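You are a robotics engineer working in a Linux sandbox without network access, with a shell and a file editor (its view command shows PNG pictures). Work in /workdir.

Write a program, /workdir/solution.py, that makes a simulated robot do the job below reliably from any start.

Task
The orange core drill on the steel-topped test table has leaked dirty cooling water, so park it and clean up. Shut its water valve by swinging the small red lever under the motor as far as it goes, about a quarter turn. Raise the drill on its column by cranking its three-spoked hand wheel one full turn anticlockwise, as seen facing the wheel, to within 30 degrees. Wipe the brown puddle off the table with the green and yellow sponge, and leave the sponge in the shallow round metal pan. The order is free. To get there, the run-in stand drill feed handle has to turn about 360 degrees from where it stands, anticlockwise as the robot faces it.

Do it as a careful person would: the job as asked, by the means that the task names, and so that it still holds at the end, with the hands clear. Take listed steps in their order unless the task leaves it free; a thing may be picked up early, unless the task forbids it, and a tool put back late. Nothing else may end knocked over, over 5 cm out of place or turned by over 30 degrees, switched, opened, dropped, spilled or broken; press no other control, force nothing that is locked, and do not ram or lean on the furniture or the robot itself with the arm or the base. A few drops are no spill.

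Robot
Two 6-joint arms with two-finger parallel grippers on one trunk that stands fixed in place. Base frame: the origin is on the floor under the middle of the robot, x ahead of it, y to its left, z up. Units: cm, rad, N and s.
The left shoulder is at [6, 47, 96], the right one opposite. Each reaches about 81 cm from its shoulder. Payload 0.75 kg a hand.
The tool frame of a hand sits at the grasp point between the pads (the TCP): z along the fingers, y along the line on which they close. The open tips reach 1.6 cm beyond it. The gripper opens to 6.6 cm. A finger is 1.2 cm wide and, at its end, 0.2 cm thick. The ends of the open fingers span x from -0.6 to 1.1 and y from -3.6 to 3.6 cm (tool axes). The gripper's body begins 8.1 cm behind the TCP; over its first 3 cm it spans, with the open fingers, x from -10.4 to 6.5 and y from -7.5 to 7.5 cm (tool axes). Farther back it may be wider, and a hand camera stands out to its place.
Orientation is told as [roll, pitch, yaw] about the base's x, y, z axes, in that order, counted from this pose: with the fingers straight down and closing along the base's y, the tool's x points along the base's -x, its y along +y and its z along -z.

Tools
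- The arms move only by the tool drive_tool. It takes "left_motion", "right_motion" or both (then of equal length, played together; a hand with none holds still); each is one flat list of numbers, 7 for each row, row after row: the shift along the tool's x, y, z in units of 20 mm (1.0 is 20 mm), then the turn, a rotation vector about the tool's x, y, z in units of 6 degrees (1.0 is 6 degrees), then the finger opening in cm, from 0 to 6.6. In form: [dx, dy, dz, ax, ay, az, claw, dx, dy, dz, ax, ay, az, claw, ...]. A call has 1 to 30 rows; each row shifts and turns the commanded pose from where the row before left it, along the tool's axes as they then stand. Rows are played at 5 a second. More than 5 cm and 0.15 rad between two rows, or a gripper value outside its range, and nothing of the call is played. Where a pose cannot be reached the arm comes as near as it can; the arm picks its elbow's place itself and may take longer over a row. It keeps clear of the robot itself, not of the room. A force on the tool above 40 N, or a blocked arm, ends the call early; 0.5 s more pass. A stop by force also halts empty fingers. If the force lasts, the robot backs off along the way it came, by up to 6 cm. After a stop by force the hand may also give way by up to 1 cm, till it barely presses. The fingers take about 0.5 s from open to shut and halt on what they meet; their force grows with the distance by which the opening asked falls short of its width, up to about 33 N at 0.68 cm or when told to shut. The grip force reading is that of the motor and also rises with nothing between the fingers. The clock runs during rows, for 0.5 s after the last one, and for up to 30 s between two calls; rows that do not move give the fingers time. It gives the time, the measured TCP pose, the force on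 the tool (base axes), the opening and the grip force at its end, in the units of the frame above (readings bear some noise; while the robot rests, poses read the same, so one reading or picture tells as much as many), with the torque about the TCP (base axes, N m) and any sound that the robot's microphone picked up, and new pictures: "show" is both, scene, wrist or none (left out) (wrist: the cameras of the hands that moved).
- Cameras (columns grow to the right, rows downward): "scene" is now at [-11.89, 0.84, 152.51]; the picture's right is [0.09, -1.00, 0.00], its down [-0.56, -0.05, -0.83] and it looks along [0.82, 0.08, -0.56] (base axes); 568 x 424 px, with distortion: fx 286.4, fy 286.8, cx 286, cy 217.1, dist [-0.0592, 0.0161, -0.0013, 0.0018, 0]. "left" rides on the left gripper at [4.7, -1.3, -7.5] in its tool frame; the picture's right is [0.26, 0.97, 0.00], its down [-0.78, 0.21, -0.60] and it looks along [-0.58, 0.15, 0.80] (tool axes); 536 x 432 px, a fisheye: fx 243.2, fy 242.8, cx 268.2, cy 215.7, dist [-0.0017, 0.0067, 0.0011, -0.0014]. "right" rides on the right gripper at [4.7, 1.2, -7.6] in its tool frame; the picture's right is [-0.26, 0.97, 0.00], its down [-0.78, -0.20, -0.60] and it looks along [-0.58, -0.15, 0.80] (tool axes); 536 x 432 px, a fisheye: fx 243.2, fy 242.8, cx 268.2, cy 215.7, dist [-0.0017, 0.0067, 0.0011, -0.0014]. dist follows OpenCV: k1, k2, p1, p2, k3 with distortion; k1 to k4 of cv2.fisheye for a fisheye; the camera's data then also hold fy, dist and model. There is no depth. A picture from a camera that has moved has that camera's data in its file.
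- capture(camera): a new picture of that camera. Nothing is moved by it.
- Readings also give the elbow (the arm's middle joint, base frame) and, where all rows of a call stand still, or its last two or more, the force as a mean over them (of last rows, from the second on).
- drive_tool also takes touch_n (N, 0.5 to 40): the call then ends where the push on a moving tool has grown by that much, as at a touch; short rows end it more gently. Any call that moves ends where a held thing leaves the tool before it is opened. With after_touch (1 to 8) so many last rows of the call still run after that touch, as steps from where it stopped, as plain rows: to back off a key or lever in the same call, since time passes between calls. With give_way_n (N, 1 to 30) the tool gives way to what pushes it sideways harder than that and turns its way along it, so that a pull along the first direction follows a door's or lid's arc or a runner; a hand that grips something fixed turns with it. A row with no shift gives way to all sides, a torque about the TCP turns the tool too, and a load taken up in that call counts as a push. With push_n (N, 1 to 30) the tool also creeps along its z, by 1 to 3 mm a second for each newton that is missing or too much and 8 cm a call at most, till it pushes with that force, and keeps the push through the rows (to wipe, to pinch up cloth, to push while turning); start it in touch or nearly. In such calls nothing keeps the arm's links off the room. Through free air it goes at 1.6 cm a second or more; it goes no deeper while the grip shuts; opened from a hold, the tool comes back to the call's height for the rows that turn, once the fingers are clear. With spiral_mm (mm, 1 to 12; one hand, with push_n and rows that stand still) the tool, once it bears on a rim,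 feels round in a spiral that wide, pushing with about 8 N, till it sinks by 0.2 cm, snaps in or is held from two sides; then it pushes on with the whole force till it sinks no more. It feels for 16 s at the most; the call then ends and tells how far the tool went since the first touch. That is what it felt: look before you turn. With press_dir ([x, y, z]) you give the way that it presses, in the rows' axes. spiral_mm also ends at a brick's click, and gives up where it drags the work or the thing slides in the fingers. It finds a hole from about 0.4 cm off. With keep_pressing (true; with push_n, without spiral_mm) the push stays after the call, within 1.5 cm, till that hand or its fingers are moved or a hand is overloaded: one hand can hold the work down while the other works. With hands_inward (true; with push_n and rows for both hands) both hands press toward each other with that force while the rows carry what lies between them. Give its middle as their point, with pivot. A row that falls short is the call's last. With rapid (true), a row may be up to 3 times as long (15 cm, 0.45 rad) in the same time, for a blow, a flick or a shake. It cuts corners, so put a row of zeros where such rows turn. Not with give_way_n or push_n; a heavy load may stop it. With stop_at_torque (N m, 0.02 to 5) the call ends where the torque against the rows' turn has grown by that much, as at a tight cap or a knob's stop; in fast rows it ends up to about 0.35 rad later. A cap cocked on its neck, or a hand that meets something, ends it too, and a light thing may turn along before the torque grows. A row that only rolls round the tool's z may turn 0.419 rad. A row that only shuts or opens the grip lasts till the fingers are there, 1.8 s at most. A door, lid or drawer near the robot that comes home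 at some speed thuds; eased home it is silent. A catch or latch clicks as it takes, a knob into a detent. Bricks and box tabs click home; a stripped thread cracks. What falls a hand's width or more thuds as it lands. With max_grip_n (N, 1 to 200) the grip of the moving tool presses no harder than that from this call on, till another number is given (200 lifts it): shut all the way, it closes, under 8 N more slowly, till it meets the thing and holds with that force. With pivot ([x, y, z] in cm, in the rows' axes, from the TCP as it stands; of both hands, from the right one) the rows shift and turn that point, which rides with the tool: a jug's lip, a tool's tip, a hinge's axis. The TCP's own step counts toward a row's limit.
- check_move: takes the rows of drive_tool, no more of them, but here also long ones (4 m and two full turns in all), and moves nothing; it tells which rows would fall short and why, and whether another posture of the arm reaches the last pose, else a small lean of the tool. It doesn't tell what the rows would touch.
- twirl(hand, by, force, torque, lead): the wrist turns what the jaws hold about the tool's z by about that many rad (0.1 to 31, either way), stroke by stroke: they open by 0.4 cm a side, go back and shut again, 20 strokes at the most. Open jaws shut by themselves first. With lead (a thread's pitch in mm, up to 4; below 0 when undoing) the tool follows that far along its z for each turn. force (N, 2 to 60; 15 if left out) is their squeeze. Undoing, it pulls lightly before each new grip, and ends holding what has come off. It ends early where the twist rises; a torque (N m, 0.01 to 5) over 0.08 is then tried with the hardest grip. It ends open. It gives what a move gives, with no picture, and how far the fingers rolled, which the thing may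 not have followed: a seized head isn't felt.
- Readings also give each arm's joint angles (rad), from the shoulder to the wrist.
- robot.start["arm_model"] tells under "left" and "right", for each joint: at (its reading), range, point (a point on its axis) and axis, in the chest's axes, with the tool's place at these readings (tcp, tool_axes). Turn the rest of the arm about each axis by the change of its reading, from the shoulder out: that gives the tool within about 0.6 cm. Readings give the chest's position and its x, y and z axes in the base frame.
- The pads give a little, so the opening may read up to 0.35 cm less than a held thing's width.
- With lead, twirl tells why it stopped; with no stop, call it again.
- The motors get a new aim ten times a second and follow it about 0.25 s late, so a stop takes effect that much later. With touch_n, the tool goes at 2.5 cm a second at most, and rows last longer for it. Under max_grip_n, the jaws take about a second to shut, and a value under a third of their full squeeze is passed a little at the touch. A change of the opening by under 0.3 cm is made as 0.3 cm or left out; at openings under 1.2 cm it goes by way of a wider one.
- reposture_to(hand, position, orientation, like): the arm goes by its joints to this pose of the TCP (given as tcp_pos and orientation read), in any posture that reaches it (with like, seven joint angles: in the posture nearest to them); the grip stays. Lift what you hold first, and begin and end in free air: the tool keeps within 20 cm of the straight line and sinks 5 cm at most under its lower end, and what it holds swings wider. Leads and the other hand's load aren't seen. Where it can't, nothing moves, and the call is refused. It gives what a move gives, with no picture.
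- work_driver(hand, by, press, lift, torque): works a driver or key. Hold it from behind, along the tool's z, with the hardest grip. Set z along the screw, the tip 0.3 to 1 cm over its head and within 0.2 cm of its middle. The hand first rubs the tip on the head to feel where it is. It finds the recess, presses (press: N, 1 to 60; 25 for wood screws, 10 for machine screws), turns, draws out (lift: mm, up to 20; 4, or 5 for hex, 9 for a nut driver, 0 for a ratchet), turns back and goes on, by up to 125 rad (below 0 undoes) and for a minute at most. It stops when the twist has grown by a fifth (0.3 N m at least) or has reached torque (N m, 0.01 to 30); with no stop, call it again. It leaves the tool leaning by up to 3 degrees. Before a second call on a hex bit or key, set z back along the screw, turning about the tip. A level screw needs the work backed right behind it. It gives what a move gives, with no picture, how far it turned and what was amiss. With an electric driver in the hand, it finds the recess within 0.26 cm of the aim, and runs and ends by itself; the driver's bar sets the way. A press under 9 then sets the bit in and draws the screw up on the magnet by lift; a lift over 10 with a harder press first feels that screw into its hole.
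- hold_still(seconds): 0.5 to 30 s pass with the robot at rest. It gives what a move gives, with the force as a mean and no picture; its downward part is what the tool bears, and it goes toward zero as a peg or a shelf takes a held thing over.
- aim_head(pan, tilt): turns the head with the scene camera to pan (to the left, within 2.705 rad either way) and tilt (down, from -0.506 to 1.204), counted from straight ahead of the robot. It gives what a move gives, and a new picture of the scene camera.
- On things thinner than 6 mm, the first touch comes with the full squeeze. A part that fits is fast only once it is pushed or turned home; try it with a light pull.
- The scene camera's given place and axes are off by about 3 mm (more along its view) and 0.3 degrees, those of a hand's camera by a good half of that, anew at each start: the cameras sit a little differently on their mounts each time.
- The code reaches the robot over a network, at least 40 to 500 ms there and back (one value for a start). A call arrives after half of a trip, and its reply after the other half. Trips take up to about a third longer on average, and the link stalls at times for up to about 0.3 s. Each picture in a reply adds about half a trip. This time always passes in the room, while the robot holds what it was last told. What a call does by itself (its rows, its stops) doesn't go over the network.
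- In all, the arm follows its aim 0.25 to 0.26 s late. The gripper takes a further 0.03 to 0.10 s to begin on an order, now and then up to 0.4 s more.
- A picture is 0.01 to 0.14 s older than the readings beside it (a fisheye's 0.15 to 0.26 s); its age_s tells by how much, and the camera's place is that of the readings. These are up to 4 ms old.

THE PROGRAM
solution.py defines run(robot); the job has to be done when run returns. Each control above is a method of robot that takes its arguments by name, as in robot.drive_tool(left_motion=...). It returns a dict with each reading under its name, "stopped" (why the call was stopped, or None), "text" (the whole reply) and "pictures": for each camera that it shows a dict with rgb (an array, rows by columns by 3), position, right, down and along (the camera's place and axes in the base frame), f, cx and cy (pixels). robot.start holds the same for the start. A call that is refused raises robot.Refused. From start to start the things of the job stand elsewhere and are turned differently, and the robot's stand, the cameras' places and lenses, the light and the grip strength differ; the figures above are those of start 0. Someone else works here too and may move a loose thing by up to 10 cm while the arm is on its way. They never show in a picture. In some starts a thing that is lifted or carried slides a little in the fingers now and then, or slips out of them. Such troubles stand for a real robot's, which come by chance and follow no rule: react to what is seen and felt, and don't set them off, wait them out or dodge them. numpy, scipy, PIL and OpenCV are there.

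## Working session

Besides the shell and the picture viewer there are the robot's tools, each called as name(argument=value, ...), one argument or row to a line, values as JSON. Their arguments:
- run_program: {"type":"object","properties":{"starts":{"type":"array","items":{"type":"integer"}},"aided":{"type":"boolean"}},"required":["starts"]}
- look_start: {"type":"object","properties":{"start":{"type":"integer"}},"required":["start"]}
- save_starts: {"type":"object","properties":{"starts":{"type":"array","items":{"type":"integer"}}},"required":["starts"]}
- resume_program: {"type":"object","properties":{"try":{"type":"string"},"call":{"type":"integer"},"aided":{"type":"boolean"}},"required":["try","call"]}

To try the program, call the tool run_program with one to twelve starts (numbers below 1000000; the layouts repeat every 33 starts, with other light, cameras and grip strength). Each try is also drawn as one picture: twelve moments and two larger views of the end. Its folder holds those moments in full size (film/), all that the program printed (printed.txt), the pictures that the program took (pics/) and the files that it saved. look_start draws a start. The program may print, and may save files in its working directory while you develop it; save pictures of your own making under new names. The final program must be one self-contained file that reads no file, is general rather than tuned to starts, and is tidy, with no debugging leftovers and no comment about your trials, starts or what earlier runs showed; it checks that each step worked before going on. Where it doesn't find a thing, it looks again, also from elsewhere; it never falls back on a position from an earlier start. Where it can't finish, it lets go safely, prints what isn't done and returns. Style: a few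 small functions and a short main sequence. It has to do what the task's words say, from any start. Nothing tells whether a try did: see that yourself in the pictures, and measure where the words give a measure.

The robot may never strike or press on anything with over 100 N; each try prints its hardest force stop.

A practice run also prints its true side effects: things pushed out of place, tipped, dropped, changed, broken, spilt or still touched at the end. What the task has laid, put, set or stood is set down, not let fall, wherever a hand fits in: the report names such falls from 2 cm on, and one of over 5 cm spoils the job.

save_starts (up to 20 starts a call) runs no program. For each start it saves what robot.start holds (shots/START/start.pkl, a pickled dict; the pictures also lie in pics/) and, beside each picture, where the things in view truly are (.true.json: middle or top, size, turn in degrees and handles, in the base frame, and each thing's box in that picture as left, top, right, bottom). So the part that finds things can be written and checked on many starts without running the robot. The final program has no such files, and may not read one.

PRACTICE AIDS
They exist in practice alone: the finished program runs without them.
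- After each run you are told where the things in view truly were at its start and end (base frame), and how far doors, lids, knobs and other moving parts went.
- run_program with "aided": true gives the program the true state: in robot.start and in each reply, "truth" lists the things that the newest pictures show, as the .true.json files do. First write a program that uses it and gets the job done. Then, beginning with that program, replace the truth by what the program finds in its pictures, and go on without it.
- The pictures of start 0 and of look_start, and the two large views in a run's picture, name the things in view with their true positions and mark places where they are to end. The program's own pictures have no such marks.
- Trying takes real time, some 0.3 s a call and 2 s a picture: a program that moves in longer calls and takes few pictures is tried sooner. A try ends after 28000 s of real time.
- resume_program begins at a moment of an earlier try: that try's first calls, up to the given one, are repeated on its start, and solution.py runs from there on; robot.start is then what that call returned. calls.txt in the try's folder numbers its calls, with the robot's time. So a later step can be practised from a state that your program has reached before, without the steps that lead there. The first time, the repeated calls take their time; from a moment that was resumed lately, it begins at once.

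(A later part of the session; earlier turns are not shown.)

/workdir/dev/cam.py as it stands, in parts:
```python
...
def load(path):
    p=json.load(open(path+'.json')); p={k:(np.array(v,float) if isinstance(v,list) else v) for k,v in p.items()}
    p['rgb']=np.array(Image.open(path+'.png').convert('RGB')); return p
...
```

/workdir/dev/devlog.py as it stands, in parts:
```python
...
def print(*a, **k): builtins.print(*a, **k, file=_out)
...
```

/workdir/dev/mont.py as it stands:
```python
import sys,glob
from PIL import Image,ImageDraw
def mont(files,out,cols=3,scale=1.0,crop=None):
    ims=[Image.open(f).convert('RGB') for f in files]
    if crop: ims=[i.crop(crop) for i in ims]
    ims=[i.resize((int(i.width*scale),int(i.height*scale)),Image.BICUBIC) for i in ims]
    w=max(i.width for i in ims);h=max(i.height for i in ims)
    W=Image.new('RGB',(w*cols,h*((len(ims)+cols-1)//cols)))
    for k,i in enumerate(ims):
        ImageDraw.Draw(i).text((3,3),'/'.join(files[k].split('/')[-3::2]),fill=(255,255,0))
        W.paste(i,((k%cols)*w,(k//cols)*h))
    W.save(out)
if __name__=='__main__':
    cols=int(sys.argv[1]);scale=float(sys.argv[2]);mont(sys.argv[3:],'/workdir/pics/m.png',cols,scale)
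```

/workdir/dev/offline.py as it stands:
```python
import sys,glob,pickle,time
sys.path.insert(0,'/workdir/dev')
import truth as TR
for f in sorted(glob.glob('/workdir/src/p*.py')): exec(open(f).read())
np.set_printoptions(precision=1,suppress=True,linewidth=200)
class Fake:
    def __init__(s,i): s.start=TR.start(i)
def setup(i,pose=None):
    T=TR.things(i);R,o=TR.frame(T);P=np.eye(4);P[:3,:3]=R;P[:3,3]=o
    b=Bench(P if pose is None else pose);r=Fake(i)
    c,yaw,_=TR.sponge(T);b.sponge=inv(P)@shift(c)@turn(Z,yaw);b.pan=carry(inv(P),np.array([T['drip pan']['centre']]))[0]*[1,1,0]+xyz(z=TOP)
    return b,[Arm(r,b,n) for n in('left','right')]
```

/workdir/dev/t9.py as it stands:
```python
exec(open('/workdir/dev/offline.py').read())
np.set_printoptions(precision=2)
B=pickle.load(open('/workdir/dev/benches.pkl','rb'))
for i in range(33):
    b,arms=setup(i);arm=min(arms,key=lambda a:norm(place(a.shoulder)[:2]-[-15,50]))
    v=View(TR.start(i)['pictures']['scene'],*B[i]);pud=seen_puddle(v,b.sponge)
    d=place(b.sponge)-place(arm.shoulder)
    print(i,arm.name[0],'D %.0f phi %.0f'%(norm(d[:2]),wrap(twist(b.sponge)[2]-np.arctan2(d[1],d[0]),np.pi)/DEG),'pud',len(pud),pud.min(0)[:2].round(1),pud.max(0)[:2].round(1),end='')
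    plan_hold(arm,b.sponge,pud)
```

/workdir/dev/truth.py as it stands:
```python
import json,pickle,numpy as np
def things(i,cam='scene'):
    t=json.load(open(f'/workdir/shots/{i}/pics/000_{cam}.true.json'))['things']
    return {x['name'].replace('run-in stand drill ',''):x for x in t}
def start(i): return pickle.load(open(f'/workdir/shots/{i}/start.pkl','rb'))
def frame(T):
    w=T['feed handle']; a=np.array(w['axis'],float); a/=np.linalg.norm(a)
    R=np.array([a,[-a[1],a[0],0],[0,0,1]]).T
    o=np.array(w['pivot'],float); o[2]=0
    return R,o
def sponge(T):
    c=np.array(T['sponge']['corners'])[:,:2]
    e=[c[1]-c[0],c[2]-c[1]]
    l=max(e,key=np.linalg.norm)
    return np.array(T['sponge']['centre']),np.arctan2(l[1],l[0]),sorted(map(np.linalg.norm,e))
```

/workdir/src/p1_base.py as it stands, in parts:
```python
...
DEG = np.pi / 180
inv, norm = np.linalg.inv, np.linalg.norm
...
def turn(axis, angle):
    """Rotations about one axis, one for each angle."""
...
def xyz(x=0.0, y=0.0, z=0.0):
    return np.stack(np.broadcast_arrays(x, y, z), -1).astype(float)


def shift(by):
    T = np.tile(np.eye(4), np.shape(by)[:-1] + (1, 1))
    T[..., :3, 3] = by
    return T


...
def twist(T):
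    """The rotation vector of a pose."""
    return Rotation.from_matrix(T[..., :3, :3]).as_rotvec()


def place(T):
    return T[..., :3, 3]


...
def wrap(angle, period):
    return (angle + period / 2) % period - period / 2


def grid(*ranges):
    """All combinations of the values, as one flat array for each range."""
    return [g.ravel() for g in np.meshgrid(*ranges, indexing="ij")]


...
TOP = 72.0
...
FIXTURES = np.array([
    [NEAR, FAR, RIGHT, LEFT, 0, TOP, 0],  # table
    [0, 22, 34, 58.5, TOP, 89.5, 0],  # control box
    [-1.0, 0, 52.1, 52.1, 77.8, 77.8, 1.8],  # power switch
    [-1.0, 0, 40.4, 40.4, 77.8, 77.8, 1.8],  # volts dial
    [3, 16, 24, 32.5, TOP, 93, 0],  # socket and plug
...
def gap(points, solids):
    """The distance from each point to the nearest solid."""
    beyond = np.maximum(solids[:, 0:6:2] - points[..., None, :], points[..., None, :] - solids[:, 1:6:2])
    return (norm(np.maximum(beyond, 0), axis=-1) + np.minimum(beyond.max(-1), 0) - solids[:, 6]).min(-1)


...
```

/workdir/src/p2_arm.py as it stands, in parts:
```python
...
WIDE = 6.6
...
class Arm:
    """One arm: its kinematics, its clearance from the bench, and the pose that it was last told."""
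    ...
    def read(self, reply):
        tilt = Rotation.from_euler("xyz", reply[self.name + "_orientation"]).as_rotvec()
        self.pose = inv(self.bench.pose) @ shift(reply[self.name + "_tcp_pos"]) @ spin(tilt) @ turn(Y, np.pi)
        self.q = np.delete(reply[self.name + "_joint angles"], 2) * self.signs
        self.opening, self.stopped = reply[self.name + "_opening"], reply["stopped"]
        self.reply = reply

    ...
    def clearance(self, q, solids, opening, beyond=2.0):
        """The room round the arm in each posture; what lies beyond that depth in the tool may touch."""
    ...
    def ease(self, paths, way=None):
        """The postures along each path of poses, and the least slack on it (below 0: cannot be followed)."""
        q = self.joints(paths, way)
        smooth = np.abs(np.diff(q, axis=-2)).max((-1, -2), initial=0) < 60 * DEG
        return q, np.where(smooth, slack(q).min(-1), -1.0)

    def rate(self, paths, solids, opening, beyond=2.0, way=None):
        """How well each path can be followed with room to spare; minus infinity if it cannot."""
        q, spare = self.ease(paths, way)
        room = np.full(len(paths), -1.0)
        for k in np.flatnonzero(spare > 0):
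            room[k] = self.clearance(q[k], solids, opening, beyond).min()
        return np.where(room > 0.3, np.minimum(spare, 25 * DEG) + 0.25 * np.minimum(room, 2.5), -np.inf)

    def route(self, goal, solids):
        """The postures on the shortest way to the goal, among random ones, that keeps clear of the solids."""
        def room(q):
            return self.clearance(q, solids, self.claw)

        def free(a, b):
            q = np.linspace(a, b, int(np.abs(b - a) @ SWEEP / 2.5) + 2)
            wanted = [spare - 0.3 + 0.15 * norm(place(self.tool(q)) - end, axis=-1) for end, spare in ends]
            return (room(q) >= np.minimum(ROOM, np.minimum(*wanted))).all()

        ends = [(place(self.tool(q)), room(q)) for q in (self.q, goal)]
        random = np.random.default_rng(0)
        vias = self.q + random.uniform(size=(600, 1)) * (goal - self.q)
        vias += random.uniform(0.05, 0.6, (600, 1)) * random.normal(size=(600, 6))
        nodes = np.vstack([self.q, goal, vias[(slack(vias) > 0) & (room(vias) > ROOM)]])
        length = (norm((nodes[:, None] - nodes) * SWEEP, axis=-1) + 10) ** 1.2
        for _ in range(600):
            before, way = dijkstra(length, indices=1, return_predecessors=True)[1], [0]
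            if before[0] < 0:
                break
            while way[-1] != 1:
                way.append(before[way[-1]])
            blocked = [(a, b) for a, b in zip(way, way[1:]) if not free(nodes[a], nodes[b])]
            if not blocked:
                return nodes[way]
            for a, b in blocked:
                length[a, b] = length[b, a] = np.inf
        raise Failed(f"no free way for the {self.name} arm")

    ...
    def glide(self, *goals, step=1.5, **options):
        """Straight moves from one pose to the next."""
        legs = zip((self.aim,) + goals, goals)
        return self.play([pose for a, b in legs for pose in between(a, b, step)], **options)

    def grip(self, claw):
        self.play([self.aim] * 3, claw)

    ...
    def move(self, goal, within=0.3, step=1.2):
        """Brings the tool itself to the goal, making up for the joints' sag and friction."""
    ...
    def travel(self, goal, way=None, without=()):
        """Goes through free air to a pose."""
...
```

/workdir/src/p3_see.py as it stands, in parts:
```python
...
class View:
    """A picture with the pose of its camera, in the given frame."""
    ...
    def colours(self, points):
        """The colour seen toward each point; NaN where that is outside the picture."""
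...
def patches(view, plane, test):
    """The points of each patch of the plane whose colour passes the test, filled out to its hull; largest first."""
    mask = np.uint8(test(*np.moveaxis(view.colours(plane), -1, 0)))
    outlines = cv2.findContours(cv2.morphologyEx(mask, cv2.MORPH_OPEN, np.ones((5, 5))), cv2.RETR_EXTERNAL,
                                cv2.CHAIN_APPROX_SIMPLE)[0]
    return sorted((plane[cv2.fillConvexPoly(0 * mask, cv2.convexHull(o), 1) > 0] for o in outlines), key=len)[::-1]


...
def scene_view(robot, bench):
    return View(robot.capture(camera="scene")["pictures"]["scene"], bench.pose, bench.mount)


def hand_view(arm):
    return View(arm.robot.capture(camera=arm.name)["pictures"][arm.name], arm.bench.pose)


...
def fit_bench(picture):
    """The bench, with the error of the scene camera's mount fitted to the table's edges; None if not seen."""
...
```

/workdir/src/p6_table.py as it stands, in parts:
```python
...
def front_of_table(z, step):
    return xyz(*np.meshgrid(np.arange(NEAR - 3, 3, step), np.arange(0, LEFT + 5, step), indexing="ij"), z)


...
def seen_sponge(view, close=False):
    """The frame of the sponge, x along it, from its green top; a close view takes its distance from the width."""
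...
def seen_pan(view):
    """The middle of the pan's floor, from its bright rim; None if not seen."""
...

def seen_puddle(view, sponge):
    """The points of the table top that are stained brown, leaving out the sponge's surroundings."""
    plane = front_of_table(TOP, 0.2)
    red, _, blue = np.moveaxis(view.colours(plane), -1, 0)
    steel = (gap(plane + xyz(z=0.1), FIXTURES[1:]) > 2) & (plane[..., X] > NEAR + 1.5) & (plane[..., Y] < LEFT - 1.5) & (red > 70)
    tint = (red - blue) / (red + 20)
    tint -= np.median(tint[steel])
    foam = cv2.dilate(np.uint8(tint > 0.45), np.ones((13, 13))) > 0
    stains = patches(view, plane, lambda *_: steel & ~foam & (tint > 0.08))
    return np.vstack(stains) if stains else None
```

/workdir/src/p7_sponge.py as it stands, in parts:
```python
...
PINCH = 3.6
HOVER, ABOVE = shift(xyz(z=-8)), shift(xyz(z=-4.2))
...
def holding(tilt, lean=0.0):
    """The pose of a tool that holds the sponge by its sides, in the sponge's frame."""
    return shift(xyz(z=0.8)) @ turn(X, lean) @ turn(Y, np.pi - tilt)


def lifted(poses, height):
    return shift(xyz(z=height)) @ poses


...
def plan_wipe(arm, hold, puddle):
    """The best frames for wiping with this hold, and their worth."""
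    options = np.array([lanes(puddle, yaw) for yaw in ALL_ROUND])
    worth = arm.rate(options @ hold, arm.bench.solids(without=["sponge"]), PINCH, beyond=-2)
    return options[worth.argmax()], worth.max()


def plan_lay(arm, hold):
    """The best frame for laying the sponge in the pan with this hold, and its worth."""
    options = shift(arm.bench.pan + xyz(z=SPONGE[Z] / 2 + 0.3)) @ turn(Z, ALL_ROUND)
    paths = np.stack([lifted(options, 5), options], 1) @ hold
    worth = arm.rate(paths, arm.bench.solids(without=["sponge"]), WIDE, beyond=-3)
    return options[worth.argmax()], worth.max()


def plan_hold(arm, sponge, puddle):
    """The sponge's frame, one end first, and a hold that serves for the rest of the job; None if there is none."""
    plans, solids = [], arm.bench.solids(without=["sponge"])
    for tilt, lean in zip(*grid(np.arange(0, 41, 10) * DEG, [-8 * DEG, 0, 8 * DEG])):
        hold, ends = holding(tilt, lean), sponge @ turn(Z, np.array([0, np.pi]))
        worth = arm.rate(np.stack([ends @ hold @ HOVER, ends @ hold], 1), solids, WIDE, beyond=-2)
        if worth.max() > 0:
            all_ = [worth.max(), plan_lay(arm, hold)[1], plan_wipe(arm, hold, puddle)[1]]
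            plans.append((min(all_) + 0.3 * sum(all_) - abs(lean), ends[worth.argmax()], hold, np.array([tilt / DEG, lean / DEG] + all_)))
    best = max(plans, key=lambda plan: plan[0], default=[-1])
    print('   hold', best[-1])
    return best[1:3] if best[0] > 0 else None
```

```bash
cd /workdir; cat > dev/t10.py <<'E'
exec(open('/workdir/dev/offline.py').read())
from PIL import Image
B=pickle.load(open('/workdir/dev/benches.pkl','rb'));ims=[]
for i in (2,3,8,10,21,32):
    v=View(TR.start(i)['pictures']['scene'],*B[i]);P=front_of_table(TOP,.2)[::-1,::-1][:,:200];c=v.colours(P)
    t=(c[...,0]-c[...,2])/(c[...,0]+20);t-=np.median(t[20:150,50:])
    h=cv2.applyColorMap(np.uint8(np.clip((t+.1)*400,0,255)),cv2.COLORMAP_TURBO)[...,::-1].copy();h[(np.abs(t-.08)<.01)]=255
    ims.append(np.vstack([np.uint8(np.nan_to_num(c)),h]))
Image.fromarray(np.hstack(ims)).save('/workdir/pics/m.png')
E
python3 dev/t10.py
```

```text
(no output)
```

View /workdir/pics/m.png

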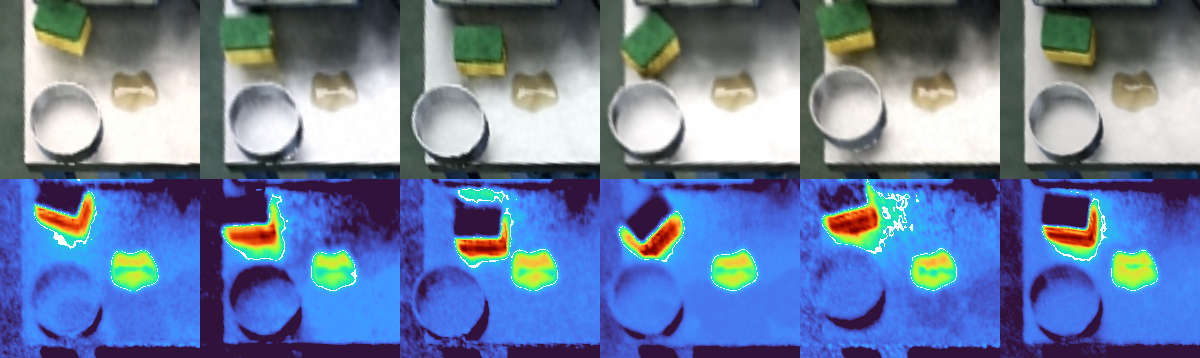

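```bash
cd /workdir; python3 - <<'E'
p='/workdir/src/p6_table.py';s=open(p).read()
a=s.index('def seen_puddle')
s=s[:a]+'''def seen_stains(view):
    """The patches of the table top that are tinted brown, largest first; the sponge's yellow is left out."""
    plane = front_of_table(TOP, 0.15)
    red, _, blue = np.moveaxis(view.colours(plane), -1, 0)
    steel = (gap(plane + xyz(z=3), FIXTURES) > 2.9) & (gap(plane, FIXTURES[:1]) < 0.1) & (red > 70)
    tint = (red - blue) / (red + 20)
    tint -= np.median(tint[steel])
    foam = cv2.dilate(np.uint8((tint > 0.47) & (red > 70)), np.ones((25, 25))) > 0
    return patches(view, plane, lambda *_: steel & ~foam & (tint > 0.09))
'''
open(p,'w').write(s)
p='/workdir/src/p2_arm.py';s=open(p).read()
a=s.index('    def rate(');b=s.index('    def route(')
s=s[:a]+'''    def rate(self, paths, solids, opening, beyond=2.0, way=None):
        """How freely each path can be followed: 1 with ease and room to spare, 0 or less not at all."""
        q, spare = self.ease(paths, way)
        room = np.full(len(paths), -1.0)
        for k in np.flatnonzero(spare > 0):
            room[k] = self.clearance(q[k], solids, opening, beyond).min()
        margins = np.clip([spare / (25 * DEG), room / 2.5], -1, 1)
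        return margins.min(0) * (0.8 + 0.2 * margins.max(0))

'''+s[b:]
open(p,'w').write(s)
p='/workdir/src/p7_sponge.py';s=open(p).read()
a=s.index('def plan_hold')
s=s[:a]+'''def plan_hold(arm, sponge, puddle):
    """The sponge's frame, one end first, and a hold that serves for the rest of the job; None if there is none."""
    plans, solids = [], arm.bench.solids(without=["sponge"])
    for tilt, lean in zip(*grid(np.arange(0, 41, 5) * DEG, [-8 * DEG, 0, 8 * DEG])):
        hold, ends = holding(tilt, lean), sponge @ turn(Z, np.array([0, np.pi]))
        worth = arm.rate(np.stack([ends @ hold @ HOVER, ends @ hold], 1), solids, WIDE, beyond=-2)
        if worth.max() > 0.3:
            all_ = [worth.max(), plan_lay(arm, hold)[1], plan_wipe(arm, hold, puddle)[1]]
            plans.append((min(all_) + 0.2 * sum(all_) - 2 * abs(lean), ends[worth.argmax()], hold, np.array([tilt / DEG, lean / DEG] + all_)))
    best = max(plans, key=lambda plan: plan[0], default=[-1])
    print('   hold', best[-1])
    return best[1:3] if best[0] > 0.3 else None


def home_in(arm, sponge, hold, backs):
    """Closes in on the sponge by the hand's camera. Gives its frame as the arm reckons it; None if it is lost."""
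    for back in backs:
        arm.move(sponge @ hold @ shift(xyz(z=-back)), 0.4)
        seen = seen_sponge(hand_view(arm), close=True)
        if seen is None:
            return None
        step = inv(sponge) @ seen
        yaw = wrap(twist(step)[Z], np.pi)
        print('   step', place(step), yaw / DEG)
        if norm(place(step)) > 4.5 or abs(yaw) > 15 * DEG:
            return None
        sponge = sponge @ shift(place(step)) @ turn(Z, yaw)
    return sponge
'''
open(p,'w').write(s)
E
sed -i 's/pud=seen_puddle(v,b.sponge)/pud=seen_stains(v)[0]/' dev/t9.py; python3 dev/t9.py | cut -c1-110
cat > dev/e10.py <<'E'
def run(robot):
    bench=fit_bench(robot.start['pictures']['scene'])
    arms=[Arm(robot,bench,n) for n in('left','right')]
    arm=min(arms,key=lambda a:norm(place(a.shoulder)[:2]-[-15,50]))
    view=scene_view(robot,bench)
    bench.sponge,bench.pan,puddle=seen_sponge(view),seen_pan(view),seen_stains(view)[0]
    sponge,hold=plan_hold(arm,bench.sponge,puddle)
    arm.travel(sponge@hold@shift(xyz(z=-10)))
    felt=home_in(arm,sponge,hold,[9,6,4.2])
    arm.move(felt@hold,0.3)
    hand_view(arm)
    arm.grip(PINCH)
    hand_view(arm)
    err=shift(place(felt)-place(sponge));print('err',place(err))
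    arm.move(lifted(felt@hold,3),0.6)
    hand_view(arm);scene_view(robot,bench)
    path=err@plan_wipe(arm,hold,puddle)[0]@hold
    arm.glide(lifted(path[0],2));arm.move(path[0],0.5)
    for p in path: arm.glide(lifted(p,-1.0),step=1.0);scene_view(robot,bench)
    hand_view(arm)
    arm.move(lifted(path[-1],6),1.0)
    lay=err@plan_lay(arm,hold)[0]@hold
    arm.glide(lifted(lay,6));arm.move(lifted(lay,5),0.5)
    hand_view(arm);print([len(p) for p in seen_stains(scene_view(robot,bench))])
    arm.move(lay,0.4)
    hand_view(arm)
    arm.grip(WIDE)
    arm.glide(lifted(arm.aim,10))
    hand_view(arm);scene_view(robot,bench)
E
python3 dev/mk.py e10.py
```

```text
0 l D 63 phi 31 pud 2738 [-19.1  34.8] [-11.3  43.9]   hold [30.    0.    0.42  0.84  0.46]
1 l D 63 phi 54 pud 2519 [-19.2  35.2] [-11.7  43.8]   hold [30.   -8.    0.34  0.53  0.51]
2 l D 69 phi -88 pud 2714 [-19.2  34.8] [-11.4  43.9]   hold -1
3 l D 64 phi -73 pud 2568 [-19.2  35.4] [-11.6  43.9]   hold -1
4 l D 69 phi -84 pud 2783 [-19.2  34.9] [-11.3  43.9]   hold -1
5 l D 62 phi 52 pud 2553 [-19.2  35.1] [-11.7  43.8]   hold [30.   -8.    0.44  0.53  0.53]
6 r D 61 phi 10 pud 2773 [-19.4  34.9] [-11.4  44.1]   hold [15.    0.    0.32  0.74  0.74]
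7 l D 66 phi -60 pud 2491 [-19.2  35.1] [-11.6  43.9]   hold -1
8 l D 63 phi -70 pud 2810 [-19.2  34.9] [-11.3  43.9]   hold -1
9 l D 69 phi -69 pud 2596 [-19.4  35.1] [-11.7  43.9]   hold -1
10 l D 64 phi -26 pud 2501 [-19.2  35.1] [-11.4  43.9]   hold [35.    0.    0.46  0.72  0.32]
11 l D 63 phi 13 pud 2458 [-19.1  34.9] [-11.4  43.8]   hold [30.    0.    0.54  0.84  0.49]
12 l D 59 phi 3 pud 2656 [-19.2  34.9] [-11.4  43.8]   hold [20.    0.    0.68  1.    0.64]
13 l D 59 phi -40 pud 2600 [-19.2  34.9] [-11.6  43.9]   hold [20.    0.    0.64  1.    0.65]
14 l D 64 phi -33 pud 2720 [-19.2  34.9] [-11.3  43.9]   hold [30.    0.    0.35  0.84  0.47]
15 l D 66 phi 88 pud 2538 [-18.9  35.1] [-11.4  43.8]   hold -1
16 l D 64 phi 50 pud 2215 [-18.8  35.4] [-11.7  43.6]   hold [30.   -8.    0.31  0.53  0.52]
17 l D 62 phi -87 pud 2661 [-19.2  35.1] [-11.4  43.9]   hold -1
18 l D 61 phi -74 pud 2657 [-19.2  35.2] [-11.4  44.1]   hold [20.    8.    0.33  0.68  0.53]
19 l D 63 phi 78 pud 2463 [-19.1  35.1] [-11.4  43.8]   hold -1
20 l D 70 phi 15 pud 2666 [-19.1  34.8] [-11.4  43.9]   hold -1
21 l D 66 phi -63 pud 2623 [-19.1  35.1] [-11.1  44.1]   hold -1
22 l D 66 phi -68 pud 2691 [-19.2  34.9] [-11.4  43.9]   hold -1
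23 l D 61 phi -66 pud 2702 [-19.2  35.1] [-11.4  43.9]   hold -1
24 l D 66 phi 74 pud 2222 [-18.8  35.4] [-11.6  43.6]   hold -1
25 l D 65 phi -84 pud 2545 [-19.2  34.9] [-11.7  43.6]   hold -1
26 l D 64 phi 34 pud 2587 [-19.2  35.2] [-11.6  43.9]   hold [35.    0.    0.35  0.72  0.28]
27 l D 61 phi -39 pud 2700 [-19.2  34.9] [-11.4  43.9]   hold [30.    0.    0.51  0.84  0.48]
28 l D 34 phi 69 pud 2599 [-18.9  35.1] [-11.3  43.9]   hold [25.    8.    0.72  0.53  0.67]
29 l D 62 phi -7 pud 2637 [-19.1  35.2] [-11.4  43.9]   hold [25.    0.    0.58  0.91  0.61]
30 l D 70 phi 24 pud 2451 [-19.1  35.2] [-11.4  43.9]   hold -1
31 l D 62 phi 9 pud 2403 [-18.9  35.1] [-11.4  43.8]   hold [30.    0.    0.63  0.84  0.48]
32 l D 60 phi -77 pud 2726 [-19.2  34.8] [-11.4  43.9]   hold -1
```

run_program(
  starts=[0,12],
  aided=true,
)

```text
start 0: the program ran to its end; ended at 48 s after 41 calls; force stops 0; side effects: none; picture: runs/020_start0/film.png
truly, at the start (base frame, cm): run-in stand drill water valve middle [73.3, -32.5, 92.1], turned to 80.0 degrees (shut 0.0, open 80.0); run-in stand drill feed handle middle [66.2, -24.2, 108.5], turned to 0.1 degrees (shut 0.0, open 360.0); sponge middle [65.9, 25.9, 73.6]; drip pan middle [51.5, 28.0, 73.5], turned -90.0 degrees
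truly, at the end (base frame, cm): run-in stand drill water valve middle [73.3, -32.5, 92.1], turned to 80.0 degrees (shut 0.0, open 80.0); run-in stand drill feed handle middle [66.2, -24.2, 108.5], turned to 0.1 degrees (shut 0.0, open 360.0); sponge middle [49.9, 27.6, 73.9]; drip pan middle [51.4, 28.0, 73.5], turned -90.0 degrees; run-in stand power switch middle [73.8, 27.9, 77.8], turned to 0.0 degrees (shut 0.0, open 90.0); run-in stand volts dial middle [73.8, 16.2, 77.8], turned to 0.0 degrees (shut 0.0, open 180.0); run-in stand drill plug middle [79.8, 4.0, 86.0], turned -90.0 degrees
truly, parts that move: run-in stand drill water valve turns from 0 (shut) to 80 (open) degrees: 80 at the start, 80 to 80 on the way, 80 at the end; run-in stand drill feed handle turns from 0 (shut) to 360 (open) degrees: 0.1 at the start, 0.1 to 0.1 on the way, 0.1 at the end; run-in stand power switch turns from 0 (shut) to 90 (open) degrees: 0 at the start, 0 to 0 on the way, 0 at the end; run-in stand volts dial turns from 0 (shut) to 180 (open) degrees: 0 at the start, 0 to 0 on the way, 0 at the end; run-in stand drill carriage lock turns from 0 (shut) to 180 (open) degrees: 0 at the start, 0 to 0 on the way, 0 at the end

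start 12: the program ran to its end; ended at 45 s after 43 calls; force stops 0; side effects: sponge tipped; picture: runs/020_start12/film.png
truly, at the start (base frame, cm): run-in stand drill water valve middle [68.3, -32.5, 92.1], turned to 80.0 degrees (shut 0.0, open 80.0); run-in stand drill feed handle middle [61.2, -24.2, 108.5], turned to 0.1 degrees (shut 0.0, open 360.0); sponge middle [61.5, 28.3, 73.6]; drip pan middle [46.5, 28.0, 73.5], turned -90.0 degrees; run-in stand drill carriage middle [70.0, -31.3, 110.5], slid to -0.0 (shut 0.0, open 26.0)
truly, at the end (base frame, cm): run-in stand drill water valve middle [68.3, -32.5, 92.1], turned to 80.0 degrees (shut 0.0, open 80.0); run-in stand drill feed handle middle [61.2, -24.2, 108.5], turned to 0.1 degrees (shut 0.0, open 360.0); sponge middle [47.5, 27.8, 75.5]; drip pan middle [46.5, 28.0, 73.5], turned -90.0 degrees; run-in stand power switch middle [68.8, 27.9, 77.8], turned to 0.0 degrees (shut 0.0, open 90.0); run-in stand volts dial middle [68.8, 16.2, 77.8], turned to 0.0 degrees (shut 0.0, open 180.0); run-in stand drill plug middle [74.8, 4.0, 86.0], turned -90.0 degrees; run-in stand drill carriage middle [70.0, -31.3, 110.5], slid to -0.0 (shut 0.0, open 26.0)
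truly, parts that move: run-in stand drill water valve turns from 0 (shut) to 80 (open) degrees: 80 at the start, 80 to 80 on the way, 80 at the end; run-in stand drill feed handle turns from 0 (shut) to 360 (open) degrees: 0.1 at the start, 0.1 to 0.1 on the way, 0.1 at the end; run-in stand drill carriage slides from 0 (shut) to 260 (open) mm: -0 at the start, -0 to -0 on the way, -0 at the end; run-in stand power switch turns from 0 (shut) to 90 (open) degrees: 0 at the start, 0 to 0 on the way, 0 at the end; run-in stand volts dial turns from 0 (shut) to 180 (open) degrees: 0 at the start, 0 to 0 on the way, 0 at the end; run-in stand drill carriage lock turns from 0 (shut) to 180 (open) degrees: 0 at the start, 0 to 0 on the way, 0 at the end
```

```bash
cd /workdir; cut -c1-170 runs/020_start0/log.txt; python3 dev/mont.py 4 0.7 $(ls runs/020_start0/pics/*_left.png | tail -n +2) $(ls runs/020_start0/pics/*_scene.png | tail -2)
```

```text
      view 1 scene scene_view sp [-9.1 49.5 73.6] 12
   sponge 10.51 x 6.46 [-8.3 50.3 75.2] yaw 12
   pan [-22.7  52.8  75. ] match 0.56 rival 0.21
   hold [30.   0.   0.4  0.8  0.5]
  5.2 l travel             n16 [-13.5  49.8  83. ] lag [ 0.3 -0.5  0.1] F [-19   9   4] op 6.6 [-27  43  74  27  43 -55] sp [-9.1 49.5 73.6] 12 
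  6.0 l move<home_in       n1 [-12.6  49.2  82.4] lag [ 0.4 -0.4  0.1] F [-18   9   4] op 6.6 [-27  44  73  28  42 -56] sp [-9.1 49.5 73.6] 12 
      view 2 left hand_view<home_in sp [-9.1 49.5 73.6] 12
   sponge 9.65 x 6.28 [-9.2 49.4 75.2] yaw 12
   step [-1.6 -0.8  0.5] -0.13465853852646856
  7.3 l move<home_in       n2 [-12.7  48.6  80.1] lag [ 0.4 -0.4  0.2] F [-18  10   5] op 6.6 [-27  47  72  29  40 -58] sp [-9.1 49.5 73.6] 12 
      view 3 left hand_view<home_in sp [-9.1 49.5 73.6] 12
   sponge 9.44 x 6.11 [-9.6 49.4 75.2] yaw 12
   step [-0.1  0.1 -0.3] 0.25502078944844137
  8.6 l move<home_in       n2 [-11.9  49.   78.3] lag [ 0.5 -0.3  0.2] F [-19   9   5] op 6.6 [-27  50  70  29  39 -58] sp [-9.1 49.5 73.6] 12 
      view 4 left hand_view<home_in sp [-9.1 49.5 73.6] 12
   sponge 9.08 x 6.03 [-9.8 49.3 75.2] yaw 12
   step [-0.   0.  -0.1] 4.422193866898218e-06
 10.5 l move               n4 [-9.6 49.5 74.5] lag [ 0.3 -0.4  0.2] F [-20  11   8] op 6.6 [-25  58  62  29  39 -56] sp [-9.  49.5 73.6] 11 
      view 5 left hand_view sp [-9.  49.5 73.6] 11
 12.1 l grip               n3 [-9.5 49.5 74.6] lag [ 0.1 -0.3  0.1] F [-12   7   7] op 3.8 [-25  58  61  29  39 -56] sp [-8.9 49.4 73.7] 11 
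      view 6 left hand_view sp [-8.9 49.4 73.7] 11
err [-1.6 -1.   0. ]
 13.8 l move               n4 [-10.   49.4  76.5] lag [ 0.4 -0.5  2.6] F [ 25 -11 -10] op 3.8 [-25  56  62  27  42 -54] sp [-9.4 49.4 75.5] 11 
 14.7 l move               n1 [-10.   49.3  77.5] lag [ 0.5 -0.5  2.6] F [ 26 -12  -9] op 3.8 [-25  54  63  27  41 -54] sp [-9.4 49.3 76.4] 11 
      view 7 left hand_view sp [-9.4 49.3 76.4] 11
      view 8 scene scene_view sp [-9.4 49.3 76.4] 11
 18.9 l                    n16 [-22.1  32.7  75. ] lag [ 0.1 -0.9  1.5] F [ 1 -1 -3] op 3.8 [-41  51  76  13  26 -21] sp [-21.5  32.2  73.9] -32 
 20.0 l move               n2 [-21.9  31.4  75.2] lag [ 0.1 -0.6  0.2] F [-11  10   7] op 3.8 [-42  51  76  14  24 -23] sp [-21.4  30.9  74.2] -32 
 20.9 l move               n1 [-21.8  31.8  74.7] lag [ 0.2 -0.2 -0. ] F [-12  10   7] op 3.8 [-41  52  76  14  24 -23] sp [-21.2  31.3  73.7] -31 
 22.0 l                    n2 [-21.7  31.8  74.2] lag [-0.2 -0.  -0.8] F [-10   8  11] op 3.8 [-41  52  75  15  23 -23] sp [-21.2  31.3  73.6] -31 
      view 9 scene scene_view sp [-21.2  31.3  73.6] -31
 25.4 l                    n13 [-15.4  41.8  73.9] lag [-0.1  1.1 -0.4] F [ 4 -8  5] op 3.8 [-28  52  77  -4  20   6] sp [-15.   41.2  73.6] -29 
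      view 10 scene scene_view sp [-15.   41.3  73.6] -30
 26.9 l                    n3 [-13.2  41.5  74. ] lag [-0.1  0.1 -0.6] F [-21  11  10] op 3.8 [-27  55  69  -3  25   6] sp [-12.9  41.1  73.6] -31 
      view 11 scene scene_view sp [-12.9  41.1  73.6] -31
 30.3 l                    n13 [-18.9  31.3  74.1] lag [-0.8 -0.7 -0.6] F [-15  16  10] op 3.8 [-40  57  66  12  28 -19] sp [-18.4  30.8  73.6] -31 
      view 12 scene scene_view sp [-18.4  30.8  73.6] -31
      view 13 left hand_view sp [-18.4  30.8  73.6] -31
 32.9 l move               n8 [-20.7  30.3  79. ] lag [ 0.4 -0.8  3.1] F [  5  -3 -10] op 3.8 [-42  51  67  10  35 -17] sp [-20.1  29.8  78. ] -33 
 34.0 l move               n2 [-19.7  30.7  80.5] lag [ 0.4 -0.6  3.1] F [ 17 -15  -6] op 3.8 [-41  49  67   9  35 -17] sp [-19.1  30.2  79.5] -32 
 39.2 l                    n23 [-24.6  51.9  79.6] lag [ 0.3 -0.1  1.2] F [ 4 -2 -5] op 3.8 [-11  37  94 -38  51 103] sp [-24.7  51.2  78.3] 88 
      view 14 left hand_view sp [-24.7  51.2  78.3] 88
      view 15 scene scene_view sp [-24.7  51.2  78.3] 88
[87]
 41.4 l move               n5 [-23.9  51.8  75.6] lag [ 0.3 -0.  -0.1] F [-15   3   7] op 3.8 [-11  42  93 -43  47 110] sp [-24.   51.1  74.4] 89 
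 42.3 l move               n1 [-23.8  51.8  75.1] lag [-0.4  0.  -0.6] F [5 0 5] op 3.8 [-11  43  93 -43  46 110] sp [-23.9  51.1  74. ] 88 
 43.1 l move               n1 [-24.1  51.9  74.9] lag [-0.7 -0.1 -0.7] F [-1  0  5] op 3.8 [-11  43  93 -43  46 110] sp [-24.1  51.2  73.9] 87 
      view 16 left hand_view sp [-24.2  51.2  73.9] 87
 45.2 l grip               n3 [-24.1  51.9  74.8] lag [-0.6 -0.1 -0.7] F [3 0 1] op 6.6 [-11  43  93 -43  46 110] sp [-24.2  51.2  73.9] 88 
 47.2 l                    n7 [-25.3  52.1  82.3] lag [ 0.6 -0.3  1.8] F [-1  1 -8] op 6.6 [-11  34  93 -35  56  99] sp [-25.1  51.2  73.9] -89 
      view 17 left hand_view sp [-25.1  51.2  73.9] -89
      view 18 scene scene_view sp [-25.1  51.2  73.9] -89
```

View /workdir/pics/m.png

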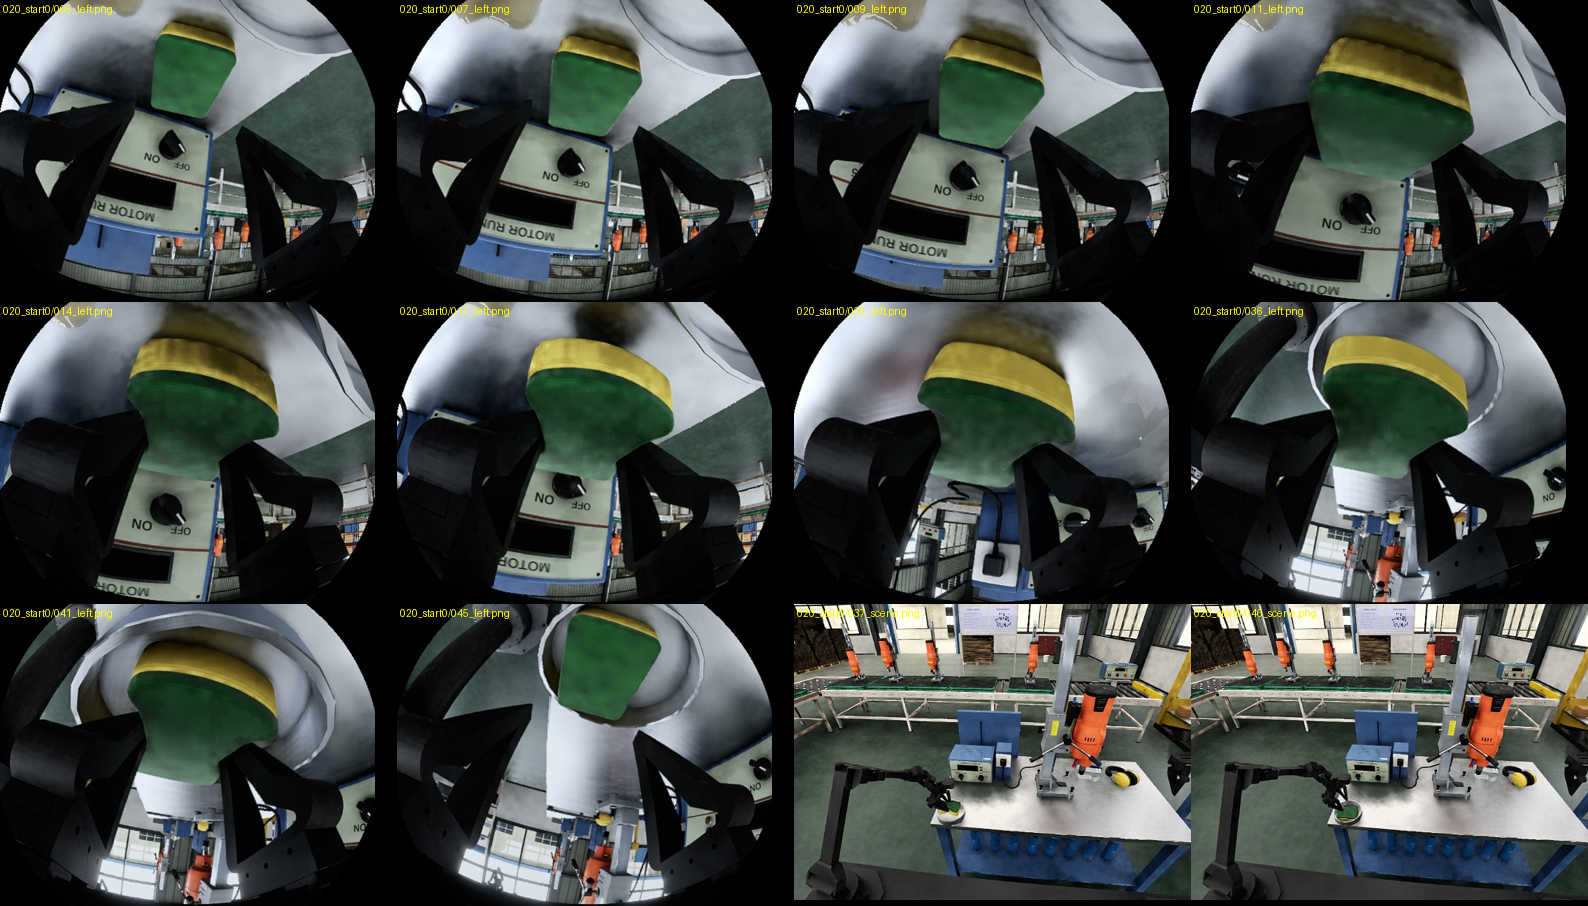

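```bash
cd /workdir; cut -c1-170 runs/020_start12/log.txt | grep -v "view [0-9]"; cat > dev/rect.py <<'E'
"""rect.py z files...: pictures of view_NNN.pkl seen from above at height z, with their tint."""
exec(open('/workdir/dev/offline.py').read())
from PIL import Image
ims=[]
for f in sys.argv[2:]:
    d=pickle.load(open(f,'rb'));s=d['state'];v=View(d['p'],s['pose'],s['mount'] if d['pose'] is None else np.eye(4))
    P=xyz(*np.meshgrid(np.arange(2,-33,-.125),np.arange(63,25,-.125),indexing='ij'),float(sys.argv[1]));c=v.colours(P)
    t=(c[...,0]-c[...,2])/(c[...,0]+20);t=np.nan_to_num(t-np.nanmedian(t[40:240,120:]))
    h=cv2.applyColorMap(np.uint8(np.clip((t+.1)*700,0,255)),cv2.COLORMAP_TURBO)[...,::-1].copy()
    ims.append(np.vstack([np.uint8(np.nan_to_num(c)),h]))
Image.fromarray(np.hstack(ims)).save('/workdir/pics/m.png')
E
python3 dev/rect.py 72 runs/020_start0/view_0{11,13,18}.pkl runs/020_start12/view_0{13,18}.pkl; cp pics/m.png pics/m2.png; python3 dev/mont.py 4 0.7 $(ls runs/020_start12/pics/*_left.png | tail -4)
```

```text
   sponge 10.66 x 6.38 [-7.7 52.5 75.2] yaw -14
   pan [-22.7  52.6  75. ] match 0.46 rival 0.19
   hold [25.   0.   0.8  0.9  0.6]
  4.7 l travel             n14 [-12.   53.6  83.3] lag [ 0.2 -0.1  0.2] F [-16   6   2] op 6.6 [-19  34  89   3  33  -7] sp [-8.7 51.7 73.6] -15 
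  5.5 l move<home_in       n1 [-11.   53.3  83.2] lag [ 0.3 -0.2  0.2] F [-16   7   4] op 6.6 [-19  35  88   4  32  -7] sp [-8.7 51.7 73.6] -15 
  6.2 l move<home_in       n1 [-11.1  53.3  82.8] lag [ 0.1 -0.1 -0. ] F [-13   5   2] op 6.6 [-19  35  88   4  32  -7] sp [-8.7 51.7 73.6] -15 
   sponge 10.76 x 6.78 [-7.6 50.7 75.2] yaw -14
   step [-0.8 -1.7  1.4] 5.924102294693632e-06
  7.3 l move<home_in       n2 [-11.2  51.6  81.4] lag [ 0.2 -0.2  0.2] F [-16   6   4] op 6.6 [-21  37  87   5  31 -10] sp [-8.7 51.7 73.6] -15 
   sponge 10.86 x 6.75 [-7.7 50.6 75.2] yaw -14
   step [-0.  -0.3 -0.2] -4.179029235414528e-05
  8.4 l move<home_in       n2 [-10.5  51.3  79.8] lag [ 0.3 -0.4  0.2] F [-16   6   4] op 6.6 [-21  41  84   6  30 -10] sp [-8.7 51.7 73.6] -15 
   sponge 10.91 x 6.70 [-7.8 50.7 75.2] yaw -15
   step [ 0.1  0.1 -0.3] -0.8951451675735116
  9.9 l move               n4 [-8.5 50.8 76. ] lag [ 0.4 -0.2 -0. ] F [-17   6   8] op 6.6 [-20  48  79   6  28  -9] sp [-8.4 51.8 74. ] -20 
 10.7 l move               n1 [-8.6 50.9 75.6] lag [-0.  -0.2 -0.2] F [-19   7   8] op 6.6 [-20  48  78   4  28  -8] sp [-8.4 51.8 74.1] -20 
 11.5 l move               n1 [-8.7 50.8 75.5] lag [-0.1 -0.2 -0.3] F [-11   4   6] op 6.6 [-20  48  78   4  29  -8] sp [-8.4 51.8 74.1] -20 
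 13.3 l grip               n3 [-8.8 50.9 75.5] lag [-0.1 -0.4 -0.3] F [ 3 -1  1] op 3.8 [-20  48  78   3  29  -7] sp [-8.5 51.9 74.3] -20 STOP 2 : the held thing left the
err [-1.2 -1.7  1. ]
 15.1 l move               n4 [-8.8 50.8 77.4] lag [ 0.2 -0.3  2.5] F [-3  2  0] op 3.7 [-20  46  78   4  31  -8] sp [-8.5 52.  75.1] -19 STOP 4 : the held thing left the
 19.1 l                    n16 [-21.5  31.5  77.4] lag [-0.1 -0.4  0. ] F [-11  13   2] op 3.7 [-45  45  81  13  30 -24] sp [-20.6  33.3  74.9] -34 
 20.1 l move               n2 [-21.3  30.6  76.4] lag [-0.3 -0.1 -0.8] F [-13  12   9] op 3.7 [-45  47  80  13  29 -25] sp [-20.5  32.6  74.3] -32 
 20.9 l move               n1 [-21.3  30.5  76.1] lag [-0.5  0.6 -1.5] F [ 4 -6  9] op 3.7 [-45  47  80  13  28 -25] sp [-20.5  32.5  74.2] -31 
 21.8 l move               n2 [-21.6  31.   75.7] lag [-0.5  0.7 -1.8] F [-8  6 10] op 3.7 [-45  47  80  12  29 -25] sp [-20.7  32.7  74. ] -33 
 22.8 l                    n2 [-21.2  30.7  75.8] lag [-0.4  0.3 -1.4] F [-7  6 11] op 3.7 [-45  47  80  14  28 -26] sp [-20.3  32.6  74.1] -33 
 26.1 l                    n13 [-14.9  41.2  74.9] lag [-0.3  0.9 -0.5] F [ 7 -9  3] op 3.6 [-31  46  84   0  24   0] sp [-14.8  41.8  74.3] -33 
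 27.4 l                    n3 [-13.1  40.6  75.5] lag [-0.1  0.4 -1.1] F [-19   9   8] op 3.7 [-30  48  78   0  28   0] sp [-13.   41.5  74.5] -40 
 30.7 l                    n13 [-18.4  30.4  75.7] lag [-1.2 -0.4 -1.3] F [-12  16   9] op 3.7 [-43  51  72  12  32 -22] sp [-17.4  32.4  74. ] -32 
 32.9 l move               n7 [-20.4  29.4  81. ] lag [-0.1 -0.3  1.6] F [ 12 -11  -7] op 3.6 [-45  45  73  10  39 -21] sp [-19.6  31.   78.4] -33 
 33.7 l move               n1 [-19.8  30.   81.3] lag [ 0.2 -0.2  1.8] F [ 14 -13  -6] op 3.6 [-44  44  73   9  39 -20] sp [-19.   31.5  78.7] -32 
 38.9 l                    n23 [-23.9  50.8  81.1] lag [-0.   0.2  0.6] F [ 8 -4 -7] op 3.6 [-16  29 103 -34  47  97] sp [-23.3  50.5  79.3] 87 
[]
 40.8 l move               n5 [-23.7  51.1  76.9] lag [-0.4  0.1 -1.1] F [ 3 -1  6] op 3.6 [-15  34 104 -39  41 106] sp [-23.   50.8  75.4] 85 
 41.6 l move               n1 [-23.7  50.9  76. ] lag [-0.1 -0.1 -0.9] F [-13   4  10] op 3.6 [-15  36 104 -39  40 106] sp [-23.   50.6  74.9] 84 
 43.0 l grip               n3 [-23.7  50.9  75.6] lag [-0.  -0.1 -0.5] F [-9  3  4] op 6.5 [-15  36 103 -39  40 105] sp [-22.7  51.2  75.5] 85 
 45.0 l                    n7 [-24.2  51.   84. ] lag [ 0.4 -0.2  1. ] F [-4  1 -8] op 6.5 [-15  25 102 -31  52  94] sp [-22.7  51.2  75.5] 85 
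```

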